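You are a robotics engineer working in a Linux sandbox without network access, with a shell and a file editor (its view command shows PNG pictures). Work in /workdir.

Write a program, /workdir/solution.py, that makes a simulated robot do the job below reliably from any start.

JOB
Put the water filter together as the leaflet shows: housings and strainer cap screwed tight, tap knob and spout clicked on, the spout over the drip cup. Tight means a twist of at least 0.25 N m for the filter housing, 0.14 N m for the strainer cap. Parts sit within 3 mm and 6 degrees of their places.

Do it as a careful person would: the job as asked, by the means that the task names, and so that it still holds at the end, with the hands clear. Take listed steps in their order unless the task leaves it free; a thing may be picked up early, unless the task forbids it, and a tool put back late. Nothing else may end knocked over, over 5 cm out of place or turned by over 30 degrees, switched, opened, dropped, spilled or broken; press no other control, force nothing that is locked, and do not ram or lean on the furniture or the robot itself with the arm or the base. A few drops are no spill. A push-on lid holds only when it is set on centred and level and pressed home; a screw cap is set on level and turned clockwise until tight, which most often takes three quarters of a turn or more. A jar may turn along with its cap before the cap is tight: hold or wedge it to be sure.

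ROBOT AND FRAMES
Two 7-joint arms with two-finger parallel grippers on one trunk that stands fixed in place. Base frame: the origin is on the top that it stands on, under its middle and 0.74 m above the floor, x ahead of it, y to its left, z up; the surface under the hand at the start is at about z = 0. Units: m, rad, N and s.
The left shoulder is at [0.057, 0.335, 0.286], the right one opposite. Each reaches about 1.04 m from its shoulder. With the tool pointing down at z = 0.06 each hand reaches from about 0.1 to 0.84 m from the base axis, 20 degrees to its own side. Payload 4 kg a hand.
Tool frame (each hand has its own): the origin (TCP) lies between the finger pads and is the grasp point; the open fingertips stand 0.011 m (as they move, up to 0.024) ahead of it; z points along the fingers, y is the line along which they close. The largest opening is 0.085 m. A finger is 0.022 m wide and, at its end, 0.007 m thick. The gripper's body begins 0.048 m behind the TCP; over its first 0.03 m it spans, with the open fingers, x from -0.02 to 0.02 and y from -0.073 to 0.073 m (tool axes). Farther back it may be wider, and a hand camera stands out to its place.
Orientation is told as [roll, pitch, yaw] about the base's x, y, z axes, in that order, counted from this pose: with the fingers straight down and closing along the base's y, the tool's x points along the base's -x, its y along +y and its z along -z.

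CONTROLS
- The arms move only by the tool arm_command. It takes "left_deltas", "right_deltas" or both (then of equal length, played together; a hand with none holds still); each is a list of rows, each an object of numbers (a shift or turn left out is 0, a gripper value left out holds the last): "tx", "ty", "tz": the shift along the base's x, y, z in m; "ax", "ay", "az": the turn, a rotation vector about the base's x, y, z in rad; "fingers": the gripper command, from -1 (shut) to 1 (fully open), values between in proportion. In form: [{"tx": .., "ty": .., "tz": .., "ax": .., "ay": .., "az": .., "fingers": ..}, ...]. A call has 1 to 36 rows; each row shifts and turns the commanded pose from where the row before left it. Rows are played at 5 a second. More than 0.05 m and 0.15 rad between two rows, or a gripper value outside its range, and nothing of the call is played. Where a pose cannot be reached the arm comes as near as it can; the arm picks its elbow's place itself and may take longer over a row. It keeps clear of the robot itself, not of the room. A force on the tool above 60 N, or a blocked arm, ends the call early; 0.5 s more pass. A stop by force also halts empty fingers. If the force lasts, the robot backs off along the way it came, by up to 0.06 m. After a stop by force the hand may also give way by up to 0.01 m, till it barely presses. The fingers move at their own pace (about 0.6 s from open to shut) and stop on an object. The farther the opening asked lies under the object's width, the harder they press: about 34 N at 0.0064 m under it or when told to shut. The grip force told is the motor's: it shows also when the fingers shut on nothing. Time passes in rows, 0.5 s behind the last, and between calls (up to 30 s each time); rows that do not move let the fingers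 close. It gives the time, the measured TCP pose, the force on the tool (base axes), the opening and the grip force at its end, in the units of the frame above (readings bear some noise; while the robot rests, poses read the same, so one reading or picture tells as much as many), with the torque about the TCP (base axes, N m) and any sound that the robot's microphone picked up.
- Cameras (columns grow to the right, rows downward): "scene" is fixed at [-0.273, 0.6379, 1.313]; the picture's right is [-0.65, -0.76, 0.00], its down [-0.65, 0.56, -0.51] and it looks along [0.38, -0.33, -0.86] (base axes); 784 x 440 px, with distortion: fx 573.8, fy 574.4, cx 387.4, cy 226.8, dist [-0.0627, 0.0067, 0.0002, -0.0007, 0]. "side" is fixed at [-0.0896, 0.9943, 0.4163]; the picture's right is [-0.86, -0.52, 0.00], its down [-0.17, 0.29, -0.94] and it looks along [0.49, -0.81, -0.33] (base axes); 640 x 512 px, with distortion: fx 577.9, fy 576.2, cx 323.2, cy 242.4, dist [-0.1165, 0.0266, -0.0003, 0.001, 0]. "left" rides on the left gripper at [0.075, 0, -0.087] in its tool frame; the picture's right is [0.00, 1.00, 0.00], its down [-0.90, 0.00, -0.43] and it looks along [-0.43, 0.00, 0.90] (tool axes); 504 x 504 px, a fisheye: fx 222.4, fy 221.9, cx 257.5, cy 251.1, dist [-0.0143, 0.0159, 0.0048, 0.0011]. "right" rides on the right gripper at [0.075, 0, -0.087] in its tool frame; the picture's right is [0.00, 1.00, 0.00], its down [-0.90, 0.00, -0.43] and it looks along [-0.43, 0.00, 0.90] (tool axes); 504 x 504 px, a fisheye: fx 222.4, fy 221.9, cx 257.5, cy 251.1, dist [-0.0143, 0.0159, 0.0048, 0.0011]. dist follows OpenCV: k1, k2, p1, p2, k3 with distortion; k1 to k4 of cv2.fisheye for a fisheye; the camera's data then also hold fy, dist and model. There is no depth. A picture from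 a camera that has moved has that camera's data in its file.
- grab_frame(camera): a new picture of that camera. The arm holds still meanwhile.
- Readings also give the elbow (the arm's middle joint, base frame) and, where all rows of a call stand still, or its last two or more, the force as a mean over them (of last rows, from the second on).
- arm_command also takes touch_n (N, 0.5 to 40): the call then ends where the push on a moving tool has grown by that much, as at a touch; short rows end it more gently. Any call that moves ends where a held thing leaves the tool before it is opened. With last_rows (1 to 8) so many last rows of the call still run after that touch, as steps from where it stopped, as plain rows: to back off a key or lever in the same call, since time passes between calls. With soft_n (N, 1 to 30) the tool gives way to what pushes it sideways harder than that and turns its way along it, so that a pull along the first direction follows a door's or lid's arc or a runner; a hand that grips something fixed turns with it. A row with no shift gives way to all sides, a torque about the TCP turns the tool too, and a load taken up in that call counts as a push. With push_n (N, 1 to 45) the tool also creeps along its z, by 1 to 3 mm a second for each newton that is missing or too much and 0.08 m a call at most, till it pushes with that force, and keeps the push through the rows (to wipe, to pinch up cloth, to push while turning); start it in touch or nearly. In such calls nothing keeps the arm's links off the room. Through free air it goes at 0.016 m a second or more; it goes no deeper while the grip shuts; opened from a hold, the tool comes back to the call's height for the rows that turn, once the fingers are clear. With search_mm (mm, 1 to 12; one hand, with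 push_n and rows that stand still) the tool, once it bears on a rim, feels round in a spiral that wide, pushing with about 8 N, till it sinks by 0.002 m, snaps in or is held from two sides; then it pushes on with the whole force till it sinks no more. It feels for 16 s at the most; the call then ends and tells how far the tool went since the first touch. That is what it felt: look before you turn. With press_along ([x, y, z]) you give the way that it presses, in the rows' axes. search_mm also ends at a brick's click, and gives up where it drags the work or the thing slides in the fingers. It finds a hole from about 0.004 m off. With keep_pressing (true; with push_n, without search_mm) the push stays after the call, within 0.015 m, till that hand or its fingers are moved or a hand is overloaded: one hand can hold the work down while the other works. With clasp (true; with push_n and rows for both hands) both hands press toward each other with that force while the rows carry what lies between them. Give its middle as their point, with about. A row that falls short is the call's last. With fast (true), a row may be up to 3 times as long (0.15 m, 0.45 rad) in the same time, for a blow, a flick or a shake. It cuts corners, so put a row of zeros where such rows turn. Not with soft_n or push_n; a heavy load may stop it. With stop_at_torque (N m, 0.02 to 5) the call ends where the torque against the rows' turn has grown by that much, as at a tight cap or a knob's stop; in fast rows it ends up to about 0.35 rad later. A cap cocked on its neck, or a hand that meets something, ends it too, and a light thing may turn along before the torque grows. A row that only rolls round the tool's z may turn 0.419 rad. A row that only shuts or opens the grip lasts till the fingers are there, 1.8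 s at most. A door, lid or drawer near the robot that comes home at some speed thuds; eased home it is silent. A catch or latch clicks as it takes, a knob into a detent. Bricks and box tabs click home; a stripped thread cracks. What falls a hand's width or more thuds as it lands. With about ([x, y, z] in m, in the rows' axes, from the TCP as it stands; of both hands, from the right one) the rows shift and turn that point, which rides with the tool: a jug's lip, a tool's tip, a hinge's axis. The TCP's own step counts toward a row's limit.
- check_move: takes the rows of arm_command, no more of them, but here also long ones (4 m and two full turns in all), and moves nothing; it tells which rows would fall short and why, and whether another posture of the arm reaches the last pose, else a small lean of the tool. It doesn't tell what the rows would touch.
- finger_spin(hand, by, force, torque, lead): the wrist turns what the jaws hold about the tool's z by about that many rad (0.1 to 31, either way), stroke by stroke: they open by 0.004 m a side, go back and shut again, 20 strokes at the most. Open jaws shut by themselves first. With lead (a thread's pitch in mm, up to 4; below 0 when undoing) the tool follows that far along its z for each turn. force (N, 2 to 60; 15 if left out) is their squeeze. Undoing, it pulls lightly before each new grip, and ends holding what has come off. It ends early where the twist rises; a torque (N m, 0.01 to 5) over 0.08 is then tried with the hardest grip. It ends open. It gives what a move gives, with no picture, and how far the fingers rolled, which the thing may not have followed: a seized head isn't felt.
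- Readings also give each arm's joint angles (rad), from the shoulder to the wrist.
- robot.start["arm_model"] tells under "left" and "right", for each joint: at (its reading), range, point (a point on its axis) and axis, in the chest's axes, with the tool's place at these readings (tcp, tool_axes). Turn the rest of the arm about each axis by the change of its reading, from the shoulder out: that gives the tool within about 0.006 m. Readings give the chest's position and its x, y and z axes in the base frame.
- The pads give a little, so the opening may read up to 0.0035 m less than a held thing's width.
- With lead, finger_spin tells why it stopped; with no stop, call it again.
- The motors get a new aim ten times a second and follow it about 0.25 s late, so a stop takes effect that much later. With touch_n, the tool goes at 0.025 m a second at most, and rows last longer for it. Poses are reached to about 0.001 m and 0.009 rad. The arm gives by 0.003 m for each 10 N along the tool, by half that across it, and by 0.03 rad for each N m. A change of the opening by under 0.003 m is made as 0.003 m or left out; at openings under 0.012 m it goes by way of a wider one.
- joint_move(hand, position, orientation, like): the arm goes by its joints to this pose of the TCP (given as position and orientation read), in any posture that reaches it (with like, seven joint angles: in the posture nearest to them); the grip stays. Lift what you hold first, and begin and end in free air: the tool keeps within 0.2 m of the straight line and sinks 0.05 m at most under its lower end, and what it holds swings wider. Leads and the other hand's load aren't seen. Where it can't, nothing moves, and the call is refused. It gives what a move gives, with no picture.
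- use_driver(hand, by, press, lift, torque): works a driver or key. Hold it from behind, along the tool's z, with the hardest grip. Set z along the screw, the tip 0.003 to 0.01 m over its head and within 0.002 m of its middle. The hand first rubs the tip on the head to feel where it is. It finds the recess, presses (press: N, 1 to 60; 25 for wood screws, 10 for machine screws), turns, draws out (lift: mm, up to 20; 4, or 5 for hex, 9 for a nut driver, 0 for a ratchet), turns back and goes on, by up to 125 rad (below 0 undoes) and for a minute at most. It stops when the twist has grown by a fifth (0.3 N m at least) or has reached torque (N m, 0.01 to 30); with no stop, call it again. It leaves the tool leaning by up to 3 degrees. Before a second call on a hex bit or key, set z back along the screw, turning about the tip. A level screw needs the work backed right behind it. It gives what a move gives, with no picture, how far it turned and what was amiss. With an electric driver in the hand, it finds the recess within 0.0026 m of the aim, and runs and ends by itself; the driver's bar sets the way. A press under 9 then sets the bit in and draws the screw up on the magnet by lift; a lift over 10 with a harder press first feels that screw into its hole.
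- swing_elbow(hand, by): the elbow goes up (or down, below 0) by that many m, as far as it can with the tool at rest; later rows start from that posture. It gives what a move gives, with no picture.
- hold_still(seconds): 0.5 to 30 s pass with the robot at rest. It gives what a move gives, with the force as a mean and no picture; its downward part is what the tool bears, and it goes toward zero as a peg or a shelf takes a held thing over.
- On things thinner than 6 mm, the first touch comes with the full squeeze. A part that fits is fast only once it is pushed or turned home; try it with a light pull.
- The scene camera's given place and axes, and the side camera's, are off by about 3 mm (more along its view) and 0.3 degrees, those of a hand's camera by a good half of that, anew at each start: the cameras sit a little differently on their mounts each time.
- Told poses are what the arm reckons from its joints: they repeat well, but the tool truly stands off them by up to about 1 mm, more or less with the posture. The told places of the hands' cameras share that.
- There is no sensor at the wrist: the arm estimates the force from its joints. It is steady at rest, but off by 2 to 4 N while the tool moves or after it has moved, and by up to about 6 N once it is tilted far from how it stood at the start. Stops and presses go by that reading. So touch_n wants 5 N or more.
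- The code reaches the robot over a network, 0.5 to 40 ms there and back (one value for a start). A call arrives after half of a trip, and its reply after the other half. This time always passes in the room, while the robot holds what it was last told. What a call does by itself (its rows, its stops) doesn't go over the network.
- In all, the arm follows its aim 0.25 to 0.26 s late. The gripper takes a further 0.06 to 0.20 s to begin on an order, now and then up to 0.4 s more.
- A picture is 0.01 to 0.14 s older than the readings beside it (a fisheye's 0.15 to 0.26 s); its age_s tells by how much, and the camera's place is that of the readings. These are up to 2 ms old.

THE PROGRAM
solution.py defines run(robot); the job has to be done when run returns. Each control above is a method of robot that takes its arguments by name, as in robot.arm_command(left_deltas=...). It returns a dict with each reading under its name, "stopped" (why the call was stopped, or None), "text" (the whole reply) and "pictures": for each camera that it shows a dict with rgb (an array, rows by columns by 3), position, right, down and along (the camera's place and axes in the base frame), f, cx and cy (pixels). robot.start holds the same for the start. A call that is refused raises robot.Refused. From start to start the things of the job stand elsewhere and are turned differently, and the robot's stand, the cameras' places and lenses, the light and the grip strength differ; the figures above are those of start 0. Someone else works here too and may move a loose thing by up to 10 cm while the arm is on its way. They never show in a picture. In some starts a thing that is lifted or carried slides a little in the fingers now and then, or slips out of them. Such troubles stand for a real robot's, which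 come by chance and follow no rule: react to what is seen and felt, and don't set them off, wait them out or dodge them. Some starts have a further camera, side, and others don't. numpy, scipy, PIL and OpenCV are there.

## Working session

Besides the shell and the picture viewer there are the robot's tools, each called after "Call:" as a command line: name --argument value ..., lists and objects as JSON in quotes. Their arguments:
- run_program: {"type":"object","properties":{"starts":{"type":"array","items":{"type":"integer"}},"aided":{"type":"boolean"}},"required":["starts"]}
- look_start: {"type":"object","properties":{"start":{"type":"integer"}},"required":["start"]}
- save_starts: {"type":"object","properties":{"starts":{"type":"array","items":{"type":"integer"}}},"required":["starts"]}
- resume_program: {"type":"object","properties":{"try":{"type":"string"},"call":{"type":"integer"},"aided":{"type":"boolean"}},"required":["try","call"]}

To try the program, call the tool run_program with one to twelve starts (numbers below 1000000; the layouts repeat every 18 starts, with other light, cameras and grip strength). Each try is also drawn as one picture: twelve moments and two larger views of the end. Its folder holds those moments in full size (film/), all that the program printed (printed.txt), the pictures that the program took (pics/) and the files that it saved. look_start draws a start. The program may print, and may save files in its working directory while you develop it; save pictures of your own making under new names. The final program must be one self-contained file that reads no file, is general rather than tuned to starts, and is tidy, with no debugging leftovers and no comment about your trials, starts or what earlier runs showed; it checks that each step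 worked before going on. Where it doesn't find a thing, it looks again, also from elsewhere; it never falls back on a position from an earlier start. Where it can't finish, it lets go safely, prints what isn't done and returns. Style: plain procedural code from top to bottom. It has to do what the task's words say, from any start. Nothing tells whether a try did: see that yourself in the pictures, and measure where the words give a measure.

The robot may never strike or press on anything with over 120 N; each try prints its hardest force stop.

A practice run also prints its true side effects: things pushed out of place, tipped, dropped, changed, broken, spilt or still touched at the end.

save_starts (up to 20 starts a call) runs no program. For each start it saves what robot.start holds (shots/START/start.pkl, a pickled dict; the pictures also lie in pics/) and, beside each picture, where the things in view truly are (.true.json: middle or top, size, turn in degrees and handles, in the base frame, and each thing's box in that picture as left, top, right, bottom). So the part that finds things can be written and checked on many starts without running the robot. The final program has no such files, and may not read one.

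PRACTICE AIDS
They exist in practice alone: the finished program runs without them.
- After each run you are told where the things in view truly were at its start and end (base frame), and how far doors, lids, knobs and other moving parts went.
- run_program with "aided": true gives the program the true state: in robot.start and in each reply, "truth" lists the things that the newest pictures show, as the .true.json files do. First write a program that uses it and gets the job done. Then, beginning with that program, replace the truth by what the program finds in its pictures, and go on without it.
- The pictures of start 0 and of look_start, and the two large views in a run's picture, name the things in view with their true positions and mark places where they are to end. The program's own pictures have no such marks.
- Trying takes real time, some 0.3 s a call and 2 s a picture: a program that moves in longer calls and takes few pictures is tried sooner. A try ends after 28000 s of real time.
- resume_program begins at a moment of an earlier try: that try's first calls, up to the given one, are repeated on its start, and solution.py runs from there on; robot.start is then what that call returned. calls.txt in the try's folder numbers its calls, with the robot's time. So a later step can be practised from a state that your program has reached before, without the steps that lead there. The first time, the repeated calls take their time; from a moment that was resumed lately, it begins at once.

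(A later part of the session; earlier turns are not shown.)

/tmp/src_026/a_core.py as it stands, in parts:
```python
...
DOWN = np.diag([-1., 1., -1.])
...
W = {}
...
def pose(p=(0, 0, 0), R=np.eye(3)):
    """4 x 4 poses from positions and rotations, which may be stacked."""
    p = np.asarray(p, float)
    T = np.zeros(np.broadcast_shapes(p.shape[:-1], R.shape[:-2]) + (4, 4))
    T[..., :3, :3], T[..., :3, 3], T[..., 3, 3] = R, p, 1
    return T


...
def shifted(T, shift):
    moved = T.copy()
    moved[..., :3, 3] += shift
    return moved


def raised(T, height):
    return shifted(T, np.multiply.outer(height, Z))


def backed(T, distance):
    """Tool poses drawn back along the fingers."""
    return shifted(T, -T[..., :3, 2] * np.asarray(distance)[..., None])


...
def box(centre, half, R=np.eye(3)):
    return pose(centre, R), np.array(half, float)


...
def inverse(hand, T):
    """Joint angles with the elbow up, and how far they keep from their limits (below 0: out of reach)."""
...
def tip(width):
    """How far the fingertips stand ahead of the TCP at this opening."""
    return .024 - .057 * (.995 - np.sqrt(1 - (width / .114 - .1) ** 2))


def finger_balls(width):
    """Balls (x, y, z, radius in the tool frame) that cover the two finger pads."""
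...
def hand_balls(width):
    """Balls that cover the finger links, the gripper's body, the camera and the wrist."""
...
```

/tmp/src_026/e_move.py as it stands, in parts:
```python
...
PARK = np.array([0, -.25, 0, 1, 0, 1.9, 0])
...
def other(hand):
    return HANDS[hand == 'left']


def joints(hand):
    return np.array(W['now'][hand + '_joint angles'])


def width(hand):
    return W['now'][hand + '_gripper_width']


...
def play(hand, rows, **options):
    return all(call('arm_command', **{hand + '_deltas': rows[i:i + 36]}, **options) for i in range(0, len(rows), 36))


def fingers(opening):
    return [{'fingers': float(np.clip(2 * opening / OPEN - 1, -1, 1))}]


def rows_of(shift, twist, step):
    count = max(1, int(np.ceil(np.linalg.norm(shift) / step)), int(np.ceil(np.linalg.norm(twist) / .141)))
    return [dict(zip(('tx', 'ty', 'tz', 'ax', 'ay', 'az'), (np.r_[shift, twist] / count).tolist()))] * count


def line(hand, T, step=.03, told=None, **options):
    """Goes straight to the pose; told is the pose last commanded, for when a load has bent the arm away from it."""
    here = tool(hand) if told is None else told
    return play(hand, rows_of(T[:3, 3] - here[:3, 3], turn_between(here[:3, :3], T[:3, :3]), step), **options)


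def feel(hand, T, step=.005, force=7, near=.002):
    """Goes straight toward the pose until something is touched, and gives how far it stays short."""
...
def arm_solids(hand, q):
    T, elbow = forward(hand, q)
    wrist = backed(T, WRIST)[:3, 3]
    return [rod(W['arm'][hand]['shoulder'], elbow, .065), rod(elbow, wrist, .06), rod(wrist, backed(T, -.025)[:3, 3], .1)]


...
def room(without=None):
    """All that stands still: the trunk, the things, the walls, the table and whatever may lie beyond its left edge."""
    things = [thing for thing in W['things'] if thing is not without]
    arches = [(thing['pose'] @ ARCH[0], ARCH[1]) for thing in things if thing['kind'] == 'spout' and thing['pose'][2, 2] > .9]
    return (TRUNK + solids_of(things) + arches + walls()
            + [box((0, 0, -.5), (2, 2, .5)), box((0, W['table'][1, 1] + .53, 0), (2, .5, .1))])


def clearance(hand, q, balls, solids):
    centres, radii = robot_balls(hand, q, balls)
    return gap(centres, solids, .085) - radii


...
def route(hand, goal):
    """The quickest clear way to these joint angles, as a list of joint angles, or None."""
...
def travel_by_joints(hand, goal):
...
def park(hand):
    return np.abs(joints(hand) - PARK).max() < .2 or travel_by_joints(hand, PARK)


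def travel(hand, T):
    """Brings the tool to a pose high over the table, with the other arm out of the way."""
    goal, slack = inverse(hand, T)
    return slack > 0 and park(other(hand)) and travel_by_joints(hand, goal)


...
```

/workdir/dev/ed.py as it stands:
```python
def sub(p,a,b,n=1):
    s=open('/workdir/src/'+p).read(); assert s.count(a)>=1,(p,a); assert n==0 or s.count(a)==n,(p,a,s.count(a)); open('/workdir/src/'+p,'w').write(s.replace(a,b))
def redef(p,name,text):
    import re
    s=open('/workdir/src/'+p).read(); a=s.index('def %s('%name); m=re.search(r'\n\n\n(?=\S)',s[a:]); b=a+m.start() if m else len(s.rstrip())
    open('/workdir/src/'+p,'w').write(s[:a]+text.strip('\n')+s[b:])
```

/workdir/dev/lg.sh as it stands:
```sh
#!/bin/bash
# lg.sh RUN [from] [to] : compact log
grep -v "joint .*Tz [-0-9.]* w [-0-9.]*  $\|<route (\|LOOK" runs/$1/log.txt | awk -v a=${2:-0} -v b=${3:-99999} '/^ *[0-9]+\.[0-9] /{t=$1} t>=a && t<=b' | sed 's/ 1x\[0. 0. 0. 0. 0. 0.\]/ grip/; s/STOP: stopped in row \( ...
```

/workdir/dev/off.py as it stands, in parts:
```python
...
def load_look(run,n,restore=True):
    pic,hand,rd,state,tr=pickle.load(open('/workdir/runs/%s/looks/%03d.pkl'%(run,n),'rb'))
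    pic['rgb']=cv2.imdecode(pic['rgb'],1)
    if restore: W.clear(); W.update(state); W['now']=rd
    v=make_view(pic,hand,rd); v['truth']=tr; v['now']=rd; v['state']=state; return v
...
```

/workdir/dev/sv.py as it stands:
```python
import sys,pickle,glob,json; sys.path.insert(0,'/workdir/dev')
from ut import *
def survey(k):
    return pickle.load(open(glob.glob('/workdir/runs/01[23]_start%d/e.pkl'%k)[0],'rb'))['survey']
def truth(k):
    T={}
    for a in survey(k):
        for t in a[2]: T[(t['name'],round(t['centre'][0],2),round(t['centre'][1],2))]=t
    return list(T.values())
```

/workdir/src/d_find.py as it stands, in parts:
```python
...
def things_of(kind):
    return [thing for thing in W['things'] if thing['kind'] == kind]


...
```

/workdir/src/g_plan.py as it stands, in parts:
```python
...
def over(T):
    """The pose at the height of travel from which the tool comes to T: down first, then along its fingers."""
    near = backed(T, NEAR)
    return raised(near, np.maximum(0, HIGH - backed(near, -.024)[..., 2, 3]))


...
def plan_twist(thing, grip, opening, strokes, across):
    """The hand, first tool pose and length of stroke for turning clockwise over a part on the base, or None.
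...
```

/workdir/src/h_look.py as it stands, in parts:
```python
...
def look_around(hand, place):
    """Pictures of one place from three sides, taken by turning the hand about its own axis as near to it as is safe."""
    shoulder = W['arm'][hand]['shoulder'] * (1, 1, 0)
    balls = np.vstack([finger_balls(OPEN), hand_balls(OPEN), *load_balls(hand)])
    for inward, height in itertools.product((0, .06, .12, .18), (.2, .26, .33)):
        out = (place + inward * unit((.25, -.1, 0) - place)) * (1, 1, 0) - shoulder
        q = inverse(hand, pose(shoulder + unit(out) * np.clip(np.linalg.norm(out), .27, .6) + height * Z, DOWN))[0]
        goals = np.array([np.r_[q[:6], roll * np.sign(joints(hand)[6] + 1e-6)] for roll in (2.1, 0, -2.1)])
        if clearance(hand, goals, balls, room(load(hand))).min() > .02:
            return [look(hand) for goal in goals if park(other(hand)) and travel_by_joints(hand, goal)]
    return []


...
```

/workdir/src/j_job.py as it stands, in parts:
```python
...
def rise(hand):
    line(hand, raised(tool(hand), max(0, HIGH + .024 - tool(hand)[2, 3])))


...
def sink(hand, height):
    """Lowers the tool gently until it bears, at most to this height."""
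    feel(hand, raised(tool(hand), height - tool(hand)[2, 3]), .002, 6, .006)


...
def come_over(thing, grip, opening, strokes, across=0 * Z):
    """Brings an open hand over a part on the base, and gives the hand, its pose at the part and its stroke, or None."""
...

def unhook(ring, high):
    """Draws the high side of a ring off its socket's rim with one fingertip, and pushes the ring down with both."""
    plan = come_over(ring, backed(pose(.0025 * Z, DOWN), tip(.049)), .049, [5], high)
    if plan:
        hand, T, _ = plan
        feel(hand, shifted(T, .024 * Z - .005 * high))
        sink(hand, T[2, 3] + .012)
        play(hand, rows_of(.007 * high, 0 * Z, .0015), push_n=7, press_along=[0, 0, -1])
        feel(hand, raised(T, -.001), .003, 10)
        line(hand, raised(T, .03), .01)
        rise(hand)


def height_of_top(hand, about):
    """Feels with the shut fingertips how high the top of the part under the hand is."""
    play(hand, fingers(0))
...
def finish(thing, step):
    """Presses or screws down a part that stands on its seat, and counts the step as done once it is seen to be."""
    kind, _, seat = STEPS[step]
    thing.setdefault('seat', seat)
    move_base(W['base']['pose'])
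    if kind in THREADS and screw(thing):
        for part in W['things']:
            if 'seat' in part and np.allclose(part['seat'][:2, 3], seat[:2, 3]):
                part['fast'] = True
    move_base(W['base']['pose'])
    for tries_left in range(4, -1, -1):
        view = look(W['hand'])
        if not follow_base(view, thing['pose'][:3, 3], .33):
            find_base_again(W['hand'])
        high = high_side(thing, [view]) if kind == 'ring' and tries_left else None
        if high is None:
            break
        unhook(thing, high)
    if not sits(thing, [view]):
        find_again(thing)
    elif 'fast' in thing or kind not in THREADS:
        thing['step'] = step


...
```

```bash
cd /workdir; for k in 53 54 55 56 57 58 59 60 61 62 63 64; do echo "== $k"; grep "<high_side\|<pick False\|>put_aside\|>find_again\|>survey\|left the\|<set_down False" runs/027_start$k/log.txt | awk '$1>100' | sed 's/  */ /g; s/<high_side/hs/; s/ring@.*err//' | cut -c1-110 | awk '{k=$0; sub(/^ ?[0-9.]+ /,"",k); if (k!=p) print; p=k}'; done
```

```text
== 53
 191.7 hs None  [ 0.5 -0.3 -1. ] tilt 0.0/0 
 239.2 hs [-0. 1. -0.]  [ 0.1 0.6 -9.7] tilt 0.1/19 
 259.8 hs None  [ 0.1 -1.4 -1.4] tilt 0.0/0 
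 300.3 hs [ 0.6 -0.8 -0. ]  [ -0.2 0.3 -10.4] tilt 0.0/17 
 318.3 #166 arm_c l 4x[ -0. -0.1 -10.6 -0.1 0.3 0.2] {'touch_n': 10} -> [ 215.4 -160.6 71. ] F [-0.5 1.1 7.2] 
 319.0 #167 arm_c l 3x[-1.4 2.3 20.2 0.4 0.6 0.1] -> [ 215. -159.9 78.5] F [ 0.5 -1.2 -0.1] Tz -0.24 w 49.1 ST
 321.3 hs None  [-0.3 1.5 -1.2] tilt 0.1/0 
 341.7 hs None  [ 0.9 0.2 -1.3] tilt 0.1/0 
 341.7 hs None  [ 0.3 -0.2 -1.2] tilt 0.1/0 
 341.7 hs None  [-0.3 1.5 -1.2] tilt 0.1/0 
== 54
 185.0 hs [ 0.1 -1. -0. ]  [ 0.9 -1.5 -10.3] tilt 0.0/23 
 204.3 hs None  [1.3 1.7 0. ] tilt 0.1/0 
 247.4 hs [ 0.3 -1. -0. ]  [ 1.7 -0.5 -7.9] tilt 0.1/14 
 264.5 hs None  [0.8 1. 0.1] tilt 0.1/0 
 333.6 hs [-1. -0.2 -0. ]  [-1.1 0.6 -9.5] tilt 0.1/23 
 352.2 hs None  [ 0.7 -0.6 0.2] tilt 0.1/0 
 374.3 hs None  [-0.6 1.7 0.5] tilt 0.1/0 
 374.3 hs None  [-1. 1.1 0.3] tilt 0.1/0 
== 55
 185.6 hs [-0.7 -0.7 -0. ]  [ 0.7 0.3 -9.9] tilt 0.1/20 
 205.9 hs [ 0.1 1. -0. ]  [ 1.4 3.9 -11.4] tilt 0.1/25 
 229.6 hs [ 0. 1. -0.]  [ 1.7 1.9 -10.8] tilt 0.1/25 
 245.8 hs None  [2. 1.2 0.4] tilt 0.1/0 
 316.8 hs [-1. 0.1 -0. ]  [ -2.4 0.7 -10.3] tilt 0.2/24 
 336.5 hs None  [ -2.3 -78.1 0.4] tilt 0.1/0 
 336.5 >find_again ring
 357.3 >survey (view,view,view)
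 430.4 hs None  [0.4 1.5 0.7] tilt 0.0/0 
 494.4 hs None  [0.6 1.4 0.9] tilt 0.0/0 
 554.8 hs [-0.1 -1. -0. ]  [ 1. -0.6 -10.3] tilt 0.0/23 
 575.8 hs [-0.2 -1. -0. ]  [ 0.5 -1.7 -9.6] tilt 0.1/24 
 591.4 hs [-0.6 -0.8 -0. ]  [ 0.2 -0.7 -10.8] tilt 0.0/26 
 615.3 hs None  [ 0.1 0.2 -0. ] tilt 0.0/0 
 615.3 >survey
 678.6 hs None  [1.1 1.6 0.3] tilt 0.0/0 
 678.6 hs None  [-0.3 0.6 0.3] tilt 0.0/0 
== 56
 178.4 hs [-0.7 0.7 -0. ]  [ 1.8 -0.2 -10.6] tilt 0.2/18 
 196.7 hs None  [ 0.4 -0. -0.5] tilt 0.0/0 
 244.3 hs [-0.8 -0.6 -0. ]  [ 0.1 -0.3 -10.8] tilt 0.1/20 
 264.2 hs None  [ 1.1 -0.2 -0.8] tilt 0.0/0 
 343.1 hs [-0.8 0.7 -0. ]  [ -0.2 0.9 -10.7] tilt 0.0/19 
 362.1 hs None  [ 1.3 0.6 -1. ] tilt 0.1/0 
 383.4 hs None  [-0.4 0.6 -0.8] tilt 0.1/0 
 383.4 hs None  [ 0.5 0.6 -0.9] tilt 0.1/0 
 383.4 hs None  [ 1.3 0.6 -1. ] tilt 0.1/0 
== 57
 173.2 hs None  [-1. -0.4 -0.1] tilt 0.1/0 
 220.3 hs None  [ 0.6 -0.2 -0.3] tilt 0.0/0 
 297.7 hs [-1. -0.1 -0. ]  [ -0.6 0.7 -11.1] tilt 0.1/24 
 315.6 hs [ 0.8 0.6 -0. ]  [ 6.1 3. -12.3] tilt 0.2/28 
 331.9 hs [ 0.7 0.7 -0. ]  [ 5.4 3.7 -12.3] tilt 0.1/29 
 347.0 hs [ 0.7 0.7 -0. ]  [ 4.2 3.7 -12.4] tilt 0.1/28 
 360.9 hs [ 0.7 0.8 -0. ]  [ 5.4 5. -12.2] tilt 0.1/28 
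 360.9 >find_again ring
 434.6 hs [ 0.1 -1. -0. ]  [ -0.3 -0.7 -10.6] tilt 0.1/23 
 452.1 hs None  [-0.1 -0.1 -0.2] tilt 0.1/0 
 474.9 hs None  [-1.9 -0.4 -0.3] tilt 0.1/0 
 474.9 hs None  [ 0.5 -0.3 -0.2] tilt 0.1/0 
 474.9 hs None  [-0.1 -0.1 -0.2] tilt 0.1/0 
== 58
 175.9 hs [ 0.6 -0.8 -0. ]  [ 1.9 -1.1 -10.4] tilt 0.2/19 
 193.5 hs None  [ 0.6 -0.1 -0.2] tilt 0.1/0 
 242.1 hs [-1. -0.1 -0. ]  [ 0.3 -0.2 -9.6] tilt 0.1/18 
 262.5 hs None  [ 1.6 -0.2 -1. ] tilt 0.1/0 
 306.4 hs None  [ 0.3 -1.5 -1.1] tilt 0.1/0 
 328.1 hs None  [ 1.3 -0.6 -1.4] tilt 0.1/0 
 328.1 hs None  [ 0.3 -1.5 -1.1] tilt 0.1/0 
 328.1 hs None  [ 2.3 -0.6 -1.2] tilt 0.1/0 
== 59
 173.1 hs None  [ 2.2 -1.8 0.1] tilt 0.2/0 
 222.3 hs [-0.9 0.5 -0. ]  [ 0.5 -0.5 -9.1] tilt 0.1/18 
 239.4 hs None  [ 2. -0.2 -0.1] tilt 0.1/0 
 280.2 hs None  [ 1.9 -0.5 0. ] tilt 0.0/0 
 303.1 hs None  [ 1.7 -1.5 -0. ] tilt 0.0/0 
 303.1 hs None  [ 1.8 -0.5 0. ] tilt 0.0/0 
 303.1 hs None  [ 1.9 -0.5 0. ] tilt 0.0/0 
== 60
 177.2 hs None  [1.4 1.5 0.1] tilt 0.2/0 
 250.4 hs None  [ 1.1 -0.4 0.3] tilt 0.1/0 
 317.6 hs [-1. 0. -0.]  [ 0.3 0.5 -10.7] tilt 0.0/21 
 319.1 hs [-1. 0. -0.]  [ 0.4 0.5 -10.7] tilt 0.1/21 
 320.5 hs [-0.8 -0.6 -0. ]  [ 0.4 0.5 -10.6] tilt 0.0/21 
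 321.9 hs [-0.8 -0.6 -0. ]  [ 0.4 0.5 -10.7] tilt 0.0/21 
 323.4 >find_again ring
 397.5 hs None  [ 2.5 0.5 -0.7] tilt 0.0/0 
 417.8 hs None  [ 1.4 1.6 -0.7] tilt 0.0/0 
 417.8 hs None  [ 2.4 -0.5 -0.7] tilt 0.0/0 
 417.8 hs None  [ 2.5 0.5 -0.7] tilt 0.0/0 
== 61
 184.9 hs None  [-1.4 -0. -0.4] tilt 0.1/0 
 232.2 hs None  [-0.1 0. -0. ] tilt 0.1/0 
 305.2 hs None  [ 1.4 -2.4 -0. ] tilt 0.1/0 
 328.0 hs None  [ 0.5 -2.4 0.2] tilt 0.1/0 
 328.0 hs None  [ 1.9 -2.4 0.1] tilt 0.1/0 
== 62
 180.3 hs None  [ 0.8 0.6 -0.3] tilt 0.1/0 
 228.3 hs [-0.6 0.8 -0. ]  [ 1.3 1.3 -9.7] tilt 0.1/16 
 244.6 hs None  [ 0.4 0.3 -0.7] tilt 0.1/0 
 312.8 hs [-0.4 0.9 -0. ]  [ -0.9 1.6 -10.6] tilt 0.1/23 
 332.0 hs None  [ -2. -80.5 -0.6] tilt 0.1/0 
 332.0 >find_again ring
 351.8 >survey (view,view,view)
 418.9 hs None  [ 0.2 -0.1 -0.5] tilt 0.0/0 
 418.9 hs None  [-0.3 -0.1 -0.5] tilt 0.0/0 
 482.9 hs None  [ 0.3 -0.1 -0.5] tilt 0.0/0 
 482.9 hs None  [-0.2 -0.1 -0.5] tilt 0.0/0 
 482.9 >survey
 554.9 hs None  [ 0.5 0.4 -0.5] tilt 0.0/0 
 554.9 hs None  [ 0.1 0.4 -0.5] tilt 0.0/0 
 619.8 hs None  [ 0.6 0.1 -0.5] tilt 0.0/0 
 619.8 hs None  [ 0.1 0.1 -0.5] tilt 0.0/0 
 619.8 >survey
 698.9 hs None  [ 0.4 0.2 -0.6] tilt 0.0/0 
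 698.9 hs None  [ 0. 0.3 -0.6] tilt 0.0/0 
== 63
 179.9 hs [ 0.5 0.8 -0. ]  [ 1.8 -1.2 -10.9] tilt 0.1/18 
 231.9 hs None  [ 1. -0.4 -0.7] tilt 0.1/0 
 277.3 hs [-0.7 -0.7 -0. ]  [ 0.1 -0.3 -10.5] tilt 0.1/24 
 293.6 hs None  [-0.1 79.5 -1. ] tilt 0.1/0 
 293.6 >find_again ring
 323.1 >survey (view,view,view)
 394.3 hs None  [ 1.3 -1.7 -0.8] tilt 0.0/0 
 420.8 #209 joint l -> [385.5 133.7 329.8] F [0.3 2.4 0.6] Tz -0.17 w 0.0 STOP: stopped (left hand): the held 
 460.7 hs None  [ 1.2 -1.7 -0.8] tilt 0.0/0 
 523.7 hs None  [ 1.9 1.8 -1.4] tilt 0.0/0 
 523.7 >survey
 587.1 hs None  [ 1.2 -1.5 -0.9] tilt 0.0/0 
 587.1 hs None  [ 2.1 0.5 -0.9] tilt 0.0/0 
 640.1 hs None  [ 1.5 -1.7 -0.7] tilt 0.1/180 
 663.0 hs None  [ 0.9 -1.7 -0.4] tilt 0.1/0 
 663.0 hs None  [ 1.7 0.3 -0.6] tilt 0.1/0 
 663.0 hs None  [ 1.5 -1.7 -0.7] tilt 0.1/180 
== 64
 175.9 hs None  [1.4 2. 0. ] tilt 0.2/0 
 224.9 hs [ 0.9 0.4 -0. ]  [ 0.8 0.6 -11. ] tilt 0.1/18 
 275.3 hs None  [-1. 0.8 -0.5] tilt 0.2/0 
 323.9 hs [-1. -0.1 -0. ]  [ -0.2 0.7 -10.5] tilt 0.0/22 
 348.3 hs None  [-0.7 0.5 -0.6] tilt 0.1/0 
 371.4 hs None  [-0.7 2. -0.8] tilt 0.1/0 
 371.4 hs None  [-1.2 0.8 -0.7] tilt 0.1/0 
 371.4 hs None  [-0.7 0.5 -0.6] tilt 0.1/0 
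```

```bash
cd /workdir; for a in "55 316 337" "62 312 333" "63 277 294" "57 297 332" "54 185 205" "56 178 197" "63 179 232" "64 224 276" "60 317 324"; do set -- $a; echo "== $1"; W=200 dev/lg.sh 027_start$1 $2 $3 | grep -v "calibrate_hand\|follow_base"| head -22; done
```

```text
== 55
 316.8 <high_side [-1. 0.1 -0. ] ring@[385. 107. 40.] err [ -2.4 0.7 -10.3] tilt 0.2/24 
 316.8 >unhook ring [-1. 0.1 -0. ]
 322.2 #164 l grip -> [384.9 107.1 173.8] F [ 2.2 -1. -1.2] Tz 0.00 w 49.2 
 324.1 #167 l 1x[-0. -0.2 0.1 0.1 -0.1 0. ] -> [384.9 107.1 173.9] F [ 2.2 -1. -1.2] Tz 0.00 w 49.2 
 328.2 #168 l 18x[ 4.9 -0.6 -86.6 0.1 -0.1 0. ] {'touch_n': 7} -> [389.8 106.6 87.8] F [-0.4 -1.1 -0.5] Tz 0.03 w 49.2 
 330.2 #169 l 7x[ 0. 0. -12.5 0. 0. 0. ] {'touch_n': 6} -> [389.5 106.9 79.8] F [ 0.5 -1.4 -1.1] Tz 0.04 w 49.2 STOP7 touch
 331.7 #170 l 5x[-7. 0.4 0. 0. 0. 0. ] {'push_n': 7, 'press_along': [0, 0, -1]} -> [383. 107.3 72.7] F [-0.9 -2.7 0.5] Tz 0.06 w 49.2 
 333.0 #171 l 4x[ 1.8 -0.5 -10.4 -0.3 0.2 -0.1] {'touch_n': 10} -> [384.8 106.6 63.3] F [ 1.8 -0.5 0.8] Tz 0.06 w 49.2 
 334.4 #172 l 4x[ 0. 0.2 30. 0.1 0. 0. ] -> [385. 106.6 92.3] F [-1.4 -0.9 0.9] Tz -0.02 w 49.2 
 335.5 #173 l 3x[ 0. 0. 81.7 0. 0. 0. ] -> [384.8 107.1 174.4] F [ 1.2 -1.9 -1.9] Tz 0.02 w 49.2 
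 335.5 <unhook None 
 336.5 <high_side None ring@[385. 107. 39.] err [ -2.3 -78.1 0.4] tilt 0.1/0 
 336.5 <high_side None ring@[385. 107. 39.] err [ -2.3 -78.1 0.4] tilt 0.1/0 
 336.5 <sits False ring@[385. 107. 39.] err [ -2.3 -78.1 0.4] tilt 0.1/0 m0.01 
 336.5 >find_again ring
== 62
 312.8 <high_side [-0.4 0.9 -0. ] ring@[385. -53. 38.] err [ -0.9 1.6 -10.6] tilt 0.1/23 
 312.8 >unhook ring [-0.4 0.9 -0. ]
 318.0 #164 l grip -> [385.1 -53.5 174.2] F [ 0.1 0.1 -1.3] Tz -0.06 w 48.2 
 319.8 #167 l 1x[-0.1 -0.4 -0.2 0. -0.1 -0.1] -> [385.1 -53.5 174.2] F [ 0.2 0.2 -1.3] Tz -0.05 w 48.2 
 323.9 #168 l 18x[ 2.1 -4.8 -88.2 0. -0.1 -0.1] {'touch_n': 7} -> [386.6 -59. 85.1] F [0.2 0.3 0. ] Tz 0.10 w 48.2 
 325.7 #169 l 6x[ 0. 0. -11.1 0. 0. 0. ] {'touch_n': 6} -> [386.1 -59.4 79.8] F [0.5 0.7 1.3] Tz 0.02 w 49.0 STOP6 touch
 327.2 #170 l 5x[-3.1 6.3 0. 0. 0. 0. ] {'push_n': 7, 'press_along': [0, 0, -1]} -> [383.9 -52.5 75.5] F [ 0.4 0. -0.4] Tz 0.04 w 48.2 
 328.7 #171 l 5x[ 1.1 -1.3 -14.5 -0.2 0.3 -0.1] {'touch_n': 10} -> [385. -54.3 63.5] F [-0.6 0.5 5.1] Tz 0.11 w 49.3 
 329.9 #172 l 3x[-0. 0.5 28.5 -0.2 -0.1 -0.1] -> [384.7 -53.5 89.8] F [ 2.1 0.4 -0.7] Tz -0.12 w 48.2 
 331.0 #173 l 3x[ 0. 0. 84.2 0. 0. 0. ] -> [384.8 -53.8 174. ] F [ 0.8 -0.5 -0.7] Tz 0.08 w 48.2 
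 331.0 <unhook None 
 332.0 <high_side None ring@[385. -54. 38.] err [ -2. -80.5 -0.6] tilt 0.1/0 
 332.0 <high_side None ring@[385. -54. 38.] err [ -2. -80.5 -0.6] tilt 0.1/0 
 332.0 <sits False ring@[385. -54. 38.] err [ -2. -80.5 -0.6] tilt 0.1/0 m0.01 
 332.0 >find_again ring
== 63
 277.3 <high_side [-0.7 -0.7 -0. ] ring@[ 305. -206. 38.] err [ 0.1 -0.3 -10.5] tilt 0.1/24 
 277.3 >unhook ring [-0.7 -0.7 -0. ]
 279.9 #138 l grip -> [ 304.9 -206.4 174. ] F [-1.3 0.9 -1.5] Tz -0.03 w 49.1 
 281.7 #141 l 1x[ 0.3 0. 0.1 0.1 -0.2 -0.2] -> [ 304.9 -206.4 173.9] F [-1.1 1.5 -1.2] Tz -0.10 w 49.1 
 285.8 #142 l 18x[ 3.8 3.4 -87.8 -0.1 0.2 0.2] {'touch_n': 7} -> [ 308.7 -202.7 85.7] F [-0.5 2.4 -0.1] Tz -0.16 w 49.1 
 287.8 #143 l 6x[ 0. 0. -11.6 0. 0. 0. ] {'touch_n': 6} -> [ 308.8 -203.5 79.4] F [-1.1 1.9 -0.8] Tz -0.08 w 49.7 STOP6 touch
 289.3 #144 l 5x[-5.2 -4.7 0. 0. 0. 0. ] {'push_n': 7, 'press_along': [0, 0, -1]} -> [ 303.7 -207.1 68.9] F [-1.3 1.9 -1. ] Tz 0.00 w 49.1 
 290.4 #145 l 3x[ 1.3 0.8 -7.8 -0.1 0. -0.2] {'touch_n': 10} -> [ 304.7 -206.9 63.1] F [0.5 1.7 0.1] Tz -0.07 w 49.1 
 291.5 #146 l 3x[ 0.3 0.6 29. 0. 0. 0.3] -> [ 305.5 -205.5 91.8] F [0.2 2.3 0.3] Tz -0.22 w 49.1 
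 292.6 #147 l 3x[ 0. 0. 82.2 0. 0. 0. ] -> [ 305.4 -205.6 173.4] F [ 0.3 0.8 -1.6] Tz -0.15 w 49.1 
 292.6 <unhook None 
 293.6 <high_side None ring@[ 305. -206. 38.] err [-0.1 79.5 -1. ] tilt 0.1/0 
 293.6 <high_side None ring@[ 305. -206. 38.] err [-0.1 79.5 -1. ] tilt 0.1/0 
 293.6 <sits False ring@[ 305. -206. 38.] err [-0.1 79.5 -1. ] tilt 0.1/0 m0.00 
 293.6 >find_again ring
== 57
 297.7 <high_side [-1. -0.1 -0. ] ring@[ 380. -186. 39.] err [ -0.6 0.7 -11.1] tilt 0.1/24 
 297.7 >unhook ring [-1. -0.1 -0. ]
 301.2 #153 l grip -> [ 379.9 -186.5 174. ] F [-0.7 -1.9 -0.8] Tz 0.06 w 49.2 
 303.0 #156 l 1x[ 0.2 0.2 0.1 -0.2 0.3 0.1] -> [ 380.4 -186.2 173.9] F [ 1.1 -3.5 -2.4] Tz 0.01 w 49.2 
 307.1 #157 l 18x[ 4.7 0.4 -87.4 0.2 -0.4 -0. ] {'touch_n': 7} -> [ 386.5 -185.8 85.3] F [ 0.2 -1.3 0.2] Tz 0.13 w 49.2 
 308.7 #158 l 6x[ 0. 0. -10.8 0. 0. 0. ] {'touch_n': 6} -> [ 385.1 -186.1 80.2] F [ 0.3 -2.2 0.3] Tz 0.05 w 49.2 STOP6 touch
 310.9 #159 l 5x[-7. -0.5 0. 0. 0. 0. ] {'push_n': 7, 'press_along': [0, 0, -1]} -> [ 379.1 -186.4 73.9] F [-1.2 -1.7 -0.2] Tz -0.02 w 49.2 
 312.4 #160 l 5x[ 1. 0.2 -12.4 -0.1 0.3 -0.3] {'touch_n': 10} -> [ 380.4 -186.6 65.9] F [-0.9 0.4 4.1] Tz 0.02 w 49.7 
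 313.5 #161 l 3x[-0.3 0.4 26.6 -0.2 -0.4 0.3] -> [ 379.5 -186.5 88.1] F [ 1.4 -2.1 -0.4] Tz -0.02 w 49.2 
 314.6 #162 l 3x[ 0. 0. 85.9 0. 0. 0. ] -> [ 379.8 -186.2 174. ] F [ 0.3 -2.9 -1.4] Tz 0.00 w 49.2 
 314.6 <unhook None 
 315.6 <high_side [ 0.8 0.6 -0. ] ring@[ 380. -186. 39.] err [ 6.1 3. -12.3] tilt 0.2/28 
 315.6 >unhook ring [ 0.8 0.6 -0. ]
 318.7 #166 l grip -> [ 380.1 -186.4 174.2] F [ 0.3 -1.6 1.5] Tz -0.04 w 49.2 
 320.4 #169 l 1x[ 0.4 -0.1 -0.1 -0. -0.1 0. ] -> [ 380.1 -186.4 174.1] F [ 0.3 -1.5 1.5] Tz -0.05 w 49.2 
 324.5 #170 l 18x[ -3.6 -2.8 -87.8 -0. -0.1 0. ] {'touch_n': 7} -> [ 376.7 -190. 85.1] F [-0.1 -3.4 0.7] Tz 0.05 w 49.2 
 326.2 #171 l 6x[ 0. 0. -10.8 0. 0. 0. ] {'touch_n': 6} -> [ 376.7 -190.2 74.5] F [ 0.9 -2.8 0.5] Tz 0.08 w 49.2 
 327.8 #172 l 5x[5.7 4.1 0. 0. 0. 0. ] {'push_n': 7, 'press_along': [0, 0, -1]} -> [ 382.5 -186.1 64.1] F [ 1. -2.2 3.7] Tz 0.02 w 49.2 
 328.7 #173 l 2x[-1.9 -0.2 -2.8 -0. -0. 0. ] {'touch_n': 10} -> [ 381.3 -186.7 63.6] F [ 2.7 -2.1 4.6] Tz 0.03 w 49.2 
 329.8 #174 l 3x[-0.7 0.4 28.7 0.2 0. 0. ] -> [ 379.1 -185.3 89.9] F [ 1.4 -1. -2.9] Tz -0.06 w 49.2 
 330.9 #175 l 3x[ 0. 0. 84.1 0. 0. 0. ] -> [ 379.9 -185.6 173.7] F [-0.2 -2.6 -1.9] Tz -0.03 w 49.2 
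 330.9 <unhook None 
== 54
 185.0 <high_side [ 0.1 -1. -0. ] ring@[347. 186. 39.] err [ 0.9 -1.5 -10.3] tilt 0.0/23 
 185.0 >unhook ring [ 0.1 -1. -0. ]
 190.7 #83 r grip -> [346.8 185.4 174.3] F [-0.6 -0.5 0.6] Tz 0.04 w 49.2 
 192.5 #86 r 1x[ 0.6 -0.1 -0.3 -0.2 -0.1 -0.2] -> [347.3 185.8 173.5] F [-1.4 1. -0.1] Tz 0.06 w 49.2 
 196.6 #87 r 18x[ -0.3 4.4 -87.2 0.3 0.1 0.3] {'touch_n': 7} -> [347.5 188.8 86.9] F [ 0.1 -0.7 -0.5] Tz 0.06 w 49.2 
 198.6 #88 r 7x[ 0. 0. -12.6 0. 0. 0. ] {'touch_n': 6} -> [347.8 189.3 75. ] F [ 0.3 0.3 -1.2] Tz 0.17 w 49.2 
 200.1 #89 r 5x[ 0.5 -7. 0. 0. 0. 0. ] {'push_n': 7, 'press_along': [0, 0, -1]} -> [347.7 183.6 61.5] F [-1.7 0. 7.1] Tz 0.16 w 49.6 
 200.8 #90 r 1x[-0.4 1.7 -0.2 -0.2 0.1 -0.2] {'touch_n': 10} -> [347.7 184. 61.5] F [-0.8 -1.7 7.8] Tz 0.18 w 49.6 
 202.2 #91 r 4x[-0.4 1.3 30.8 0.1 0.2 -0.2] -> [347.8 184.8 87.7] F [-0.9 1.6 -1.2] Tz -0.08 w 49.2 
 203.3 #92 r 3x[ 0. 0. 86.3 0. 0. 0. ] -> [346.9 184.7 174.9] F [-0.6 0. -1.2] Tz 0.04 w 49.2 
 203.3 <unhook None 
 204.3 <high_side None ring@[347. 186. 39.] err [1.3 1.7 0. ] tilt 0.1/0 
 204.3 <high_side None ring@[347. 186. 39.] err [1.3 1.7 0. ] tilt 0.1/0 
 204.3 <sits True ring@[347. 186. 39.] err [1.3 1.7 0. ] tilt 0.1/0 m0.63 
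 204.3 <finish None 
 204.3 <advance True 
 204.3 >advance 1
 204.3 <plan_move (2.398,right,<[ 229.2 -178. 34.8] 16deg>,0.007,None) [cpu 1.1]
 204.3 <plan_move (2.352,right,<[258.4 428.6 33.9] 24deg>,0.007,None) 
 204.3 >pick ring right <[258.4 428.6 33.9] 24deg> 0.007
== 56
 178.4 <high_side [-0.7 0.7 -0. ] ring@[378. -20. 38.] err [ 1.8 -0.2 -10.6] tilt 0.2/18 
 178.4 >unhook ring [-0.7 0.7 -0. ]
 181.4 #80 r grip -> [377.6 -19.9 174.3] F [-0.2 1.4 -0.9] Tz 0.07 w 49.2 
 183.2 #83 r 1x[ 0.2 -0.1 -0.2 0.2 0. 0. ] -> [377.6 -19.9 174.2] F [-0.2 1.3 -0.9] Tz 0.07 w 49.2 
 187.3 #84 r 18x[ 3.8 -3.6 -88.2 0.2 0. 0. ] {'touch_n': 7} -> [382.2 -23.3 85.2] F [-0.6 0. 0.8] Tz 0.13 w 49.2 
 189.1 #85 r 6x[ 0. 0. -11.2 0. 0. 0. ] {'touch_n': 6} -> [381.7 -23.5 80.1] F [-1.2 -0.6 0.5] Tz -0.05 w 49.2 STOP6 touch
 190.4 #86 r 4x[ 0.5 0.2 -6.1 -0. -0. 0. ] {'touch_n': 6} -> [382.1 -23.2 75.2] F [-0.7 -0.1 1.7] Tz 0.12 w 49.2 
 192.0 #87 r 5x[-5.1 4.8 0. 0. 0. 0. ] {'push_n': 7, 'press_along': [0, 0, -1]} -> [376.7 -18.7 73. ] F [-1.6 0. 3.5] Tz 0.04 w 50.4 
 193.3 #88 r 5x[ 1.1 -1.4 -12. -0.4 -0.2 0. ] {'touch_n': 10} -> [376.1 -17.8 72.4] F [ 0. -0.5 5.1] Tz -0.08 w 50.0 STOP4 touch
 194.4 #89 r 2x[ 1.7 -2.3 19.6 -0.3 -0.2 0. ] -> [378.6 -20.7 91. ] F [-0.6 -0.1 0.1] Tz -0.11 w 48.8 
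 195.7 #90 r 3x[ 0. 0. 83. 0. 0. 0.] -> [378.2 -21. 174.4] F [-0.9 -0.3 0.7] Tz -0.05 w 48.8 
 195.7 <unhook None 
 196.7 <high_side None ring@[377. -20. 38.] err [ 0.4 -0. -0.5] tilt 0.0/0 
 196.7 <high_side None ring@[377. -20. 38.] err [ 0.4 -0. -0.5] tilt 0.0/0 
 196.7 <sits True ring@[377. -20. 38.] err [ 0.4 -0. -0.5] tilt 0.0/0 m0.67 
 196.7 <finish None 
 196.7 <advance True 
 196.7 >advance 1
 196.7 <plan_move (2.011,right,<[251.8 229.8 34.7] 16deg>,0.007,None) [cpu 1.1]
 196.7 <plan_move (2.168,left,<[ 252.7 -386.3 34.8] 16deg>,0.007,None) [cpu 1.0]
 196.7 >pick ring right <[251.8 229.8 34.7] 16deg> 0.007
== 63
 179.9 <high_side [ 0.5 0.8 -0. ] ring@[ 306. -288. 38.] err [ 1.8 -1.2 -10.9] tilt 0.1/18 
 179.9 >unhook ring [ 0.5 0.8 -0. ]
 218.6 #94 l grip -> [ 305.5 -288. 173.8] F [0.3 0.7 1. ] Tz 0.01 w 48.9 
 220.3 #97 l 1x[0.5 1.6 0.3 0.1 0. 0. ] -> [ 306.6 -286.5 174.7] F [ 0.1 0.6 -0.1] Tz -0.04 w 48.9 
 224.4 #98 l 18x[ -3.3 -4.2 -89. 0.1 0. 0. ] {'touch_n': 7} -> [ 302.4 -290.1 85.4] F [1. 2.5 0.6] Tz -0.12 w 48.9 
 226.2 #99 l 6x[ 0. 0. -11.7 0. 0. 0. ] {'touch_n': 6} -> [ 302.5 -289.4 73.9] F [-0.3 2.5 1.5] Tz -0.08 w 48.9 
 227.7 #100 l 5x[3.8 5.9 0. 0. 0. 0. ] {'push_n': 7, 'press_along': [0, 0, -1]} -> [ 306.4 -284. 65.7] F [-1.1 1.2 0.7] Tz -0.22 w 48.9 
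 228.6 #101 l 2x[-0.4 -2.5 -5. 0.1 0. 0.1] {'touch_n': 10} -> [ 306.6 -286.7 61.8] F [-0.8 2.1 0.5] Tz -0.20 w 48.9 
 229.7 #102 l 3x[-0.6 0.2 29.9 -0. 0.1 0.1] -> [ 305.6 -286.3 90.2] F [-0.6 1.5 -1.6] Tz 0.05 w 48.9 
 230.9 #103 l 3x[ 0. 0. 83.8 0. 0. 0. ] -> [ 305.2 -286.2 174.7] F [ 0.6 1.5 -0.3] Tz -0.29 w 48.9 
 230.9 <unhook None 
 231.9 <high_side None ring@[ 306. -286. 38.] err [ 1. -0.4 -0.7] tilt 0.1/0 
 231.9 <high_side None ring@[ 306. -286. 38.] err [ 1. -0.4 -0.7] tilt 0.1/0 
 231.9 <sits True ring@[ 306. -286. 38.] err [ 1. -0.4 -0.7] tilt 0.1/0 m0.67 
 231.9 <finish None [cpu 1.0]
 231.9 <advance True [cpu 1.0]
 231.9 >advance 1
 231.9 <plan_move (1.993,left,<[249.3 141.7 34.8] 16deg>,0.007,None) [cpu 1.1]
 231.9 <plan_move (2.18,left,<[ 247.2 -387.2 34.8] 16deg>,0.007,None) [cpu 1.0]
 231.9 >pick ring left <[249.3 141.7 34.8] 16deg> 0.007
== 64
 224.9 <high_side [ 0.9 0.4 -0. ] ring@[ 327. -209. 38.] err [ 0.8 0.6 -11. ] tilt 0.1/18 
 224.9 >unhook ring [ 0.9 0.4 -0. ]
 261.4 #124 l grip -> [ 326.5 -209.7 174. ] F [-0.1 1.5 -0.2] Tz -0.14 w 48.9 
 263.2 #127 l 1x[-0.6 0.2 0.1 0.1 0.2 0.1] -> [ 326.3 -209.6 174. ] F [ 0.8 1.9 -0.2] Tz -0.12 w 48.9 
 267.3 #128 l 18x[ -4.8 -1.9 -88.4 -0.2 -0.3 0.1] {'touch_n': 7} -> [ 321.3 -210.8 85.8] F [-0.7 1.2 0.6] Tz -0.07 w 48.9 
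 269.2 #129 l 7x[ 0. 0. -12.2 0. 0. 0. ] {'touch_n': 6} -> [ 320.8 -211.3 75.8] F [-1.8 2.1 2.7] Tz 0.01 w 48.9 
 270.7 #130 l 5x[6.4 2.9 0. 0. 0. 0. ] {'push_n': 7, 'press_along': [0, 0, -1]} -> [ 327.3 -207.9 72.6] F [-0.6 1.6 6. ] Tz -0.07 w 50.0 
 272.1 #131 l 5x[ -1.3 -1.5 -12. -0. 0.5 -0.2] {'touch_n': 10} -> [ 326.5 -208.6 74.3] F [ 0. -0.5 0.1] Tz -0.03 w 48.9 STOP4 touch
 273.0 #132 l 2x[-0.5 -0.8 17.3 -0.1 0.1 -0.4] -> [ 326.8 -208.1 90.9] F [ 1.1 -0.8 -1. ] Tz 0.00 w 49.1 
 274.3 #133 l 3x[ 0. 0. 83.1 0. 0. 0. ] -> [ 326.8 -208.5 173.9] F [1.5 0.5 1.1] Tz -0.22 w 49.1 
 274.3 <unhook None 
 275.3 <high_side None ring@[ 326. -209. 39.] err [-1. 0.8 -0.5] tilt 0.2/0 
 275.3 <high_side None ring@[ 326. -209. 39.] err [-1. 0.8 -0.5] tilt 0.2/0 
 275.3 <sits True ring@[ 326. -209. 39.] err [-1. 0.8 -0.5] tilt 0.2/0 m0.72 
 275.3 <finish None 
 275.3 <advance True 
 275.3 >advance 2
 275.3 <plan_move (2.718,right,<[ 205.1 -487. 34.8] 16deg>,0.007,None) [cpu 1.0]
 275.3 >pick ring right <[ 205.1 -487. 34.8] 16deg> 0.007
== 60
 317.6 <high_side [-1. 0. -0.] ring@[ 254. -196. 38.] err [ 0.3 0.5 -10.7] tilt 0.0/21 
 317.6 >unhook ring [-1. 0. -0.]
 317.6 <route None 
 317.6 <route None 
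 317.6 <route None 
 317.6 <unhook None 
 319.1 <high_side [-1. 0. -0.] ring@[ 254. -196. 38.] err [ 0.4 0.5 -10.7] tilt 0.1/21 
 319.1 >unhook ring [-1. 0. -0.]
 319.1 <route None 
 319.1 <route None 
 319.1 <route None 
 319.1 <unhook None 
 320.5 <high_side [-0.8 -0.6 -0. ] ring@[ 254. -196. 38.] err [ 0.4 0.5 -10.6] tilt 0.0/21 
 320.5 >unhook ring [-0.8 -0.6 -0. ]
 320.5 <route None 
 320.5 <route None 
 320.5 <route None 
 320.5 <unhook None 
 321.9 <high_side [-0.8 -0.6 -0. ] ring@[ 254. -196. 38.] err [ 0.4 0.5 -10.7] tilt 0.0/21 
 321.9 >unhook ring [-0.8 -0.6 -0. ]
 321.9 <route None 
 321.9 <route None 
```

```bash
cd /workdir; grep -n "LOOK" runs/027_start60/log.txt | awk '$2>316 && $2<320'; W=200 dev/lg.sh 027_start60 308 318; W=200 dev/lg.sh 027_start60 323 345; cat > dev/t64.py <<'E'
__name__='x'; exec(open('/workdir/dev/off.py').read())
np.set_printoptions(precision=3,suppress=True,linewidth=200)
v=load_look('027_start60',int(sys.argv[1])); ring=[t for t in things_of('ring') if 'seat' in t and 'step' not in t][0]
plan=plan_twist(ring,backed(pose(.0025*Z,DOWN),tip(.049)),.049,[5],-X); hand,T,_=plan; print(hand,W['hand'],T[:3,3],joints('left'),joints('right'))
goal,slack=inverse(hand,over(T)); print(goal,slack)
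for h,g in ((other(hand),PARK),(hand,goal)):
    balls = np.vstack([finger_balls(max(width(h), 0)), hand_balls(max(width(h), 0))])
    for name,solids in (('room',room()),('arm',arm_solids(other(h),joints(other(h)))),('slab',[box((0,0,0),(2,2,.115))])):
        c=clearance(h,np.array([joints(h),g]),balls,solids); print(h,name,c.min(1),c.argmin(1),len(balls))
    print(h,route(h,g))
E
```

```text
258: 317.6   #159 LOOK 34 r
272: 319.1   #161 LOOK 35 r
 308.2 #151 r 1x[-0.4 -0.4 -0.2 -0. -0.3 -0. ] -> [ 260.8 -171.1 111.2] F [-2.6 0.8 0.9] Tz 0.08 w 7.1 
 308.2 >set_down right <[ 260.6 -170.3 83.3] 5deg> 0.012 0.003 False
 309.9 #152 r 6x[ -0.2 0.8 -21.9 -0. -0.3 -0. ] {'touch_n': 7} -> [ 260.7 -169.8 88.4] F [-0.8 0.8 -0.6] Tz 0.18 w 7.1 
 312.0 #153 r 9x[ -0.1 -0.5 -17.1 0.1 0.2 -0. ] {'touch_n': 6} -> [ 260.4 -170.8 77.8] F [0. 1.4 0.7] Tz 0.07 w 7.1 STOP8 touch
 312.0 <set_down True 
 313.3 #154 r grip -> [ 260.4 -170.8 77.7] F [0.4 1.8 0. ] Tz 0.07 w 15.2 
 314.8 #155 r 5x[ 0.2 1.6 19.9 0. 0. 0. ] {'touch_n': 12} -> [ 260.1 -169.3 97.2] F [-1.1 -1.3 -1.3] Tz 0.06 w 15.2 
 315.8 #156 r 2x[ 0.9 2.6 30.3 0. 0. 0. ] -> [ 261.1 -165.8 127.8] F [-0.4 1.6 -1. ] Tz -0.05 w 15.2 
 316.6 #157 r 2x[-0.1 -0.9 46.1 -0.1 0. -0. ] -> [ 260.2 -167.2 174.4] F [-0.6 2.7 -0.2] Tz -0.05 w 15.2 
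 316.6 <put True [cpu 1.4]
 316.6 <advance True [cpu 2.8]
 316.6 >advance 2
 316.6 >finish ring 2
 317.6 <follow_base True base@[ 296. -163. 29.] err [ 1.5 -0. -0.2] tilt 0.0/0 yaw 177.9/178.0 m0.89 
 317.6 <high_side [-1. 0. -0.] ring@[ 254. -196. 38.] err [ 0.3 0.5 -10.7] tilt 0.0/21 
 317.6 >unhook ring [-1. 0. -0.]
 317.6 >calibrate_hand left
 317.6 <calibrate_hand None True [ 1.4 -0.4 -3.2] [ 1.2 0.3 -0.3] 
 317.6 <route None 
 317.6 >calibrate_hand left
 317.6 <calibrate_hand None True [ 1.4 -0.4 -3.2] [ 1.2 0.3 -0.3] 
 317.6 <route None 
 317.6 >calibrate_hand left
 317.6 <calibrate_hand None True [ 1.4 -0.4 -3.2] [ 1.2 0.3 -0.3] 
 317.6 <route None 
 317.6 <unhook None 
 323.4 <follow_base True base@[ 296. -163. 29.] err [ 1.6 0. -0.1] tilt 0.0/0 yaw 177.9/178.0 m0.89 
 323.4 <high_side [-0.8 -0.6 -0. ] ring@[ 254. -195. 38.] err [ 0.4 0.5 -10.7] tilt 0.0/21 
 323.4 <sits False ring@[ 254. -195. 38.] err [ 0.4 0.5 -10.7] tilt 0.0/21 m0.54 
 323.4 >find_again ring
```

```bash
cd /workdir; python dev/t64.py 34; grep -c "<route None" runs/02[4-7]*/log.txt | grep -v ":0"
```

```text
left right [ 0.254 -0.196  0.062] [ 0.452  0.948 -0.017  1.141 -0.993  1.587 -2.543] [ 0.777  0.126  0.045  2.22   0.061  0.86  -1.002]
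[ 1.214  0.703 -0.     1.27  -0.     1.17   0.305] 0.8719451532718154
right room [0.027 0.027] [60 60] 60
right arm [0.002 0.027] [51 60] 60
right slab [0.027 0.027] [60 60] 60
right None
left room [0.022 0.02 ] [60 60] 60
left arm [ 0.026 -0.106] [16 55] 60
left slab [0.027 0.027] [60 60] 60
left [array([ 1.214,  0.703, -0.   ,  1.27 , -0.   ,  1.17 ,  0.305])]
runs/027_start60/log.txt:12
```

```bash
cd /workdir; cat > /tmp/e.py <<'E'
exec(open('/workdir/dev/ed.py').read())
redef('j_job.py','unhook','''
def unhook(ring, high):
    """Draws the high side of a ring off its socket's rim with one fingertip, and pushes the ring down with both."""
    plan = come_over(ring, backed(pose(.0025 * Z, DOWN), tip(.049)), .049, [5], high)
    if plan:
        hand, T, _ = plan
        feel(hand, shifted(T, .024 * Z - .009 * high))
        sink(hand, T[2, 3] + .012)
        play(hand, [{}] * 3 + rows_of(.01 * high, 0 * Z, .001), push_n=8, press_along=[0, 0, -1])
        feel(hand, raised(T, -.001), .003, 10)
        # The fingers open wide first, or they might take the ring up with them.
        play(hand, rows_of(.003 * Z, 0 * Z, .003) + fingers(.07))
        line(hand, raised(T, .03), .01)
        rise(hand)
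''')
sub('e_move.py',"""    return slack > 0 and park(other(hand)) and travel_by_joints(hand, goal)""","""    return slack > 0 and make_way(hand) and travel_by_joints(hand, goal)""")
sub('e_move.py',"""def travel(hand, T):""","""def make_way(hand):
    \"\"\"Parks the other arm, and this one before it if it is in the way of that.\"\"\"
    return park(other(hand)) or (park(hand) and park(other(hand)))


def travel(hand, T):""")
sub('h_look.py',"if park(other(hand)) and travel_by_joints(hand, goal)]","if make_way(hand) and travel_by_joints(hand, goal)]")
sub('j_job.py',"for tries_left in range(4, -1, -1):","for tries_left in (2, 1, 0):")
E
python /tmp/e.py; dev/build.sh "{'limit':700,'steps':[0,1,2],'inject':.0016,'seed':5}"
```

```text
2084 lines
```

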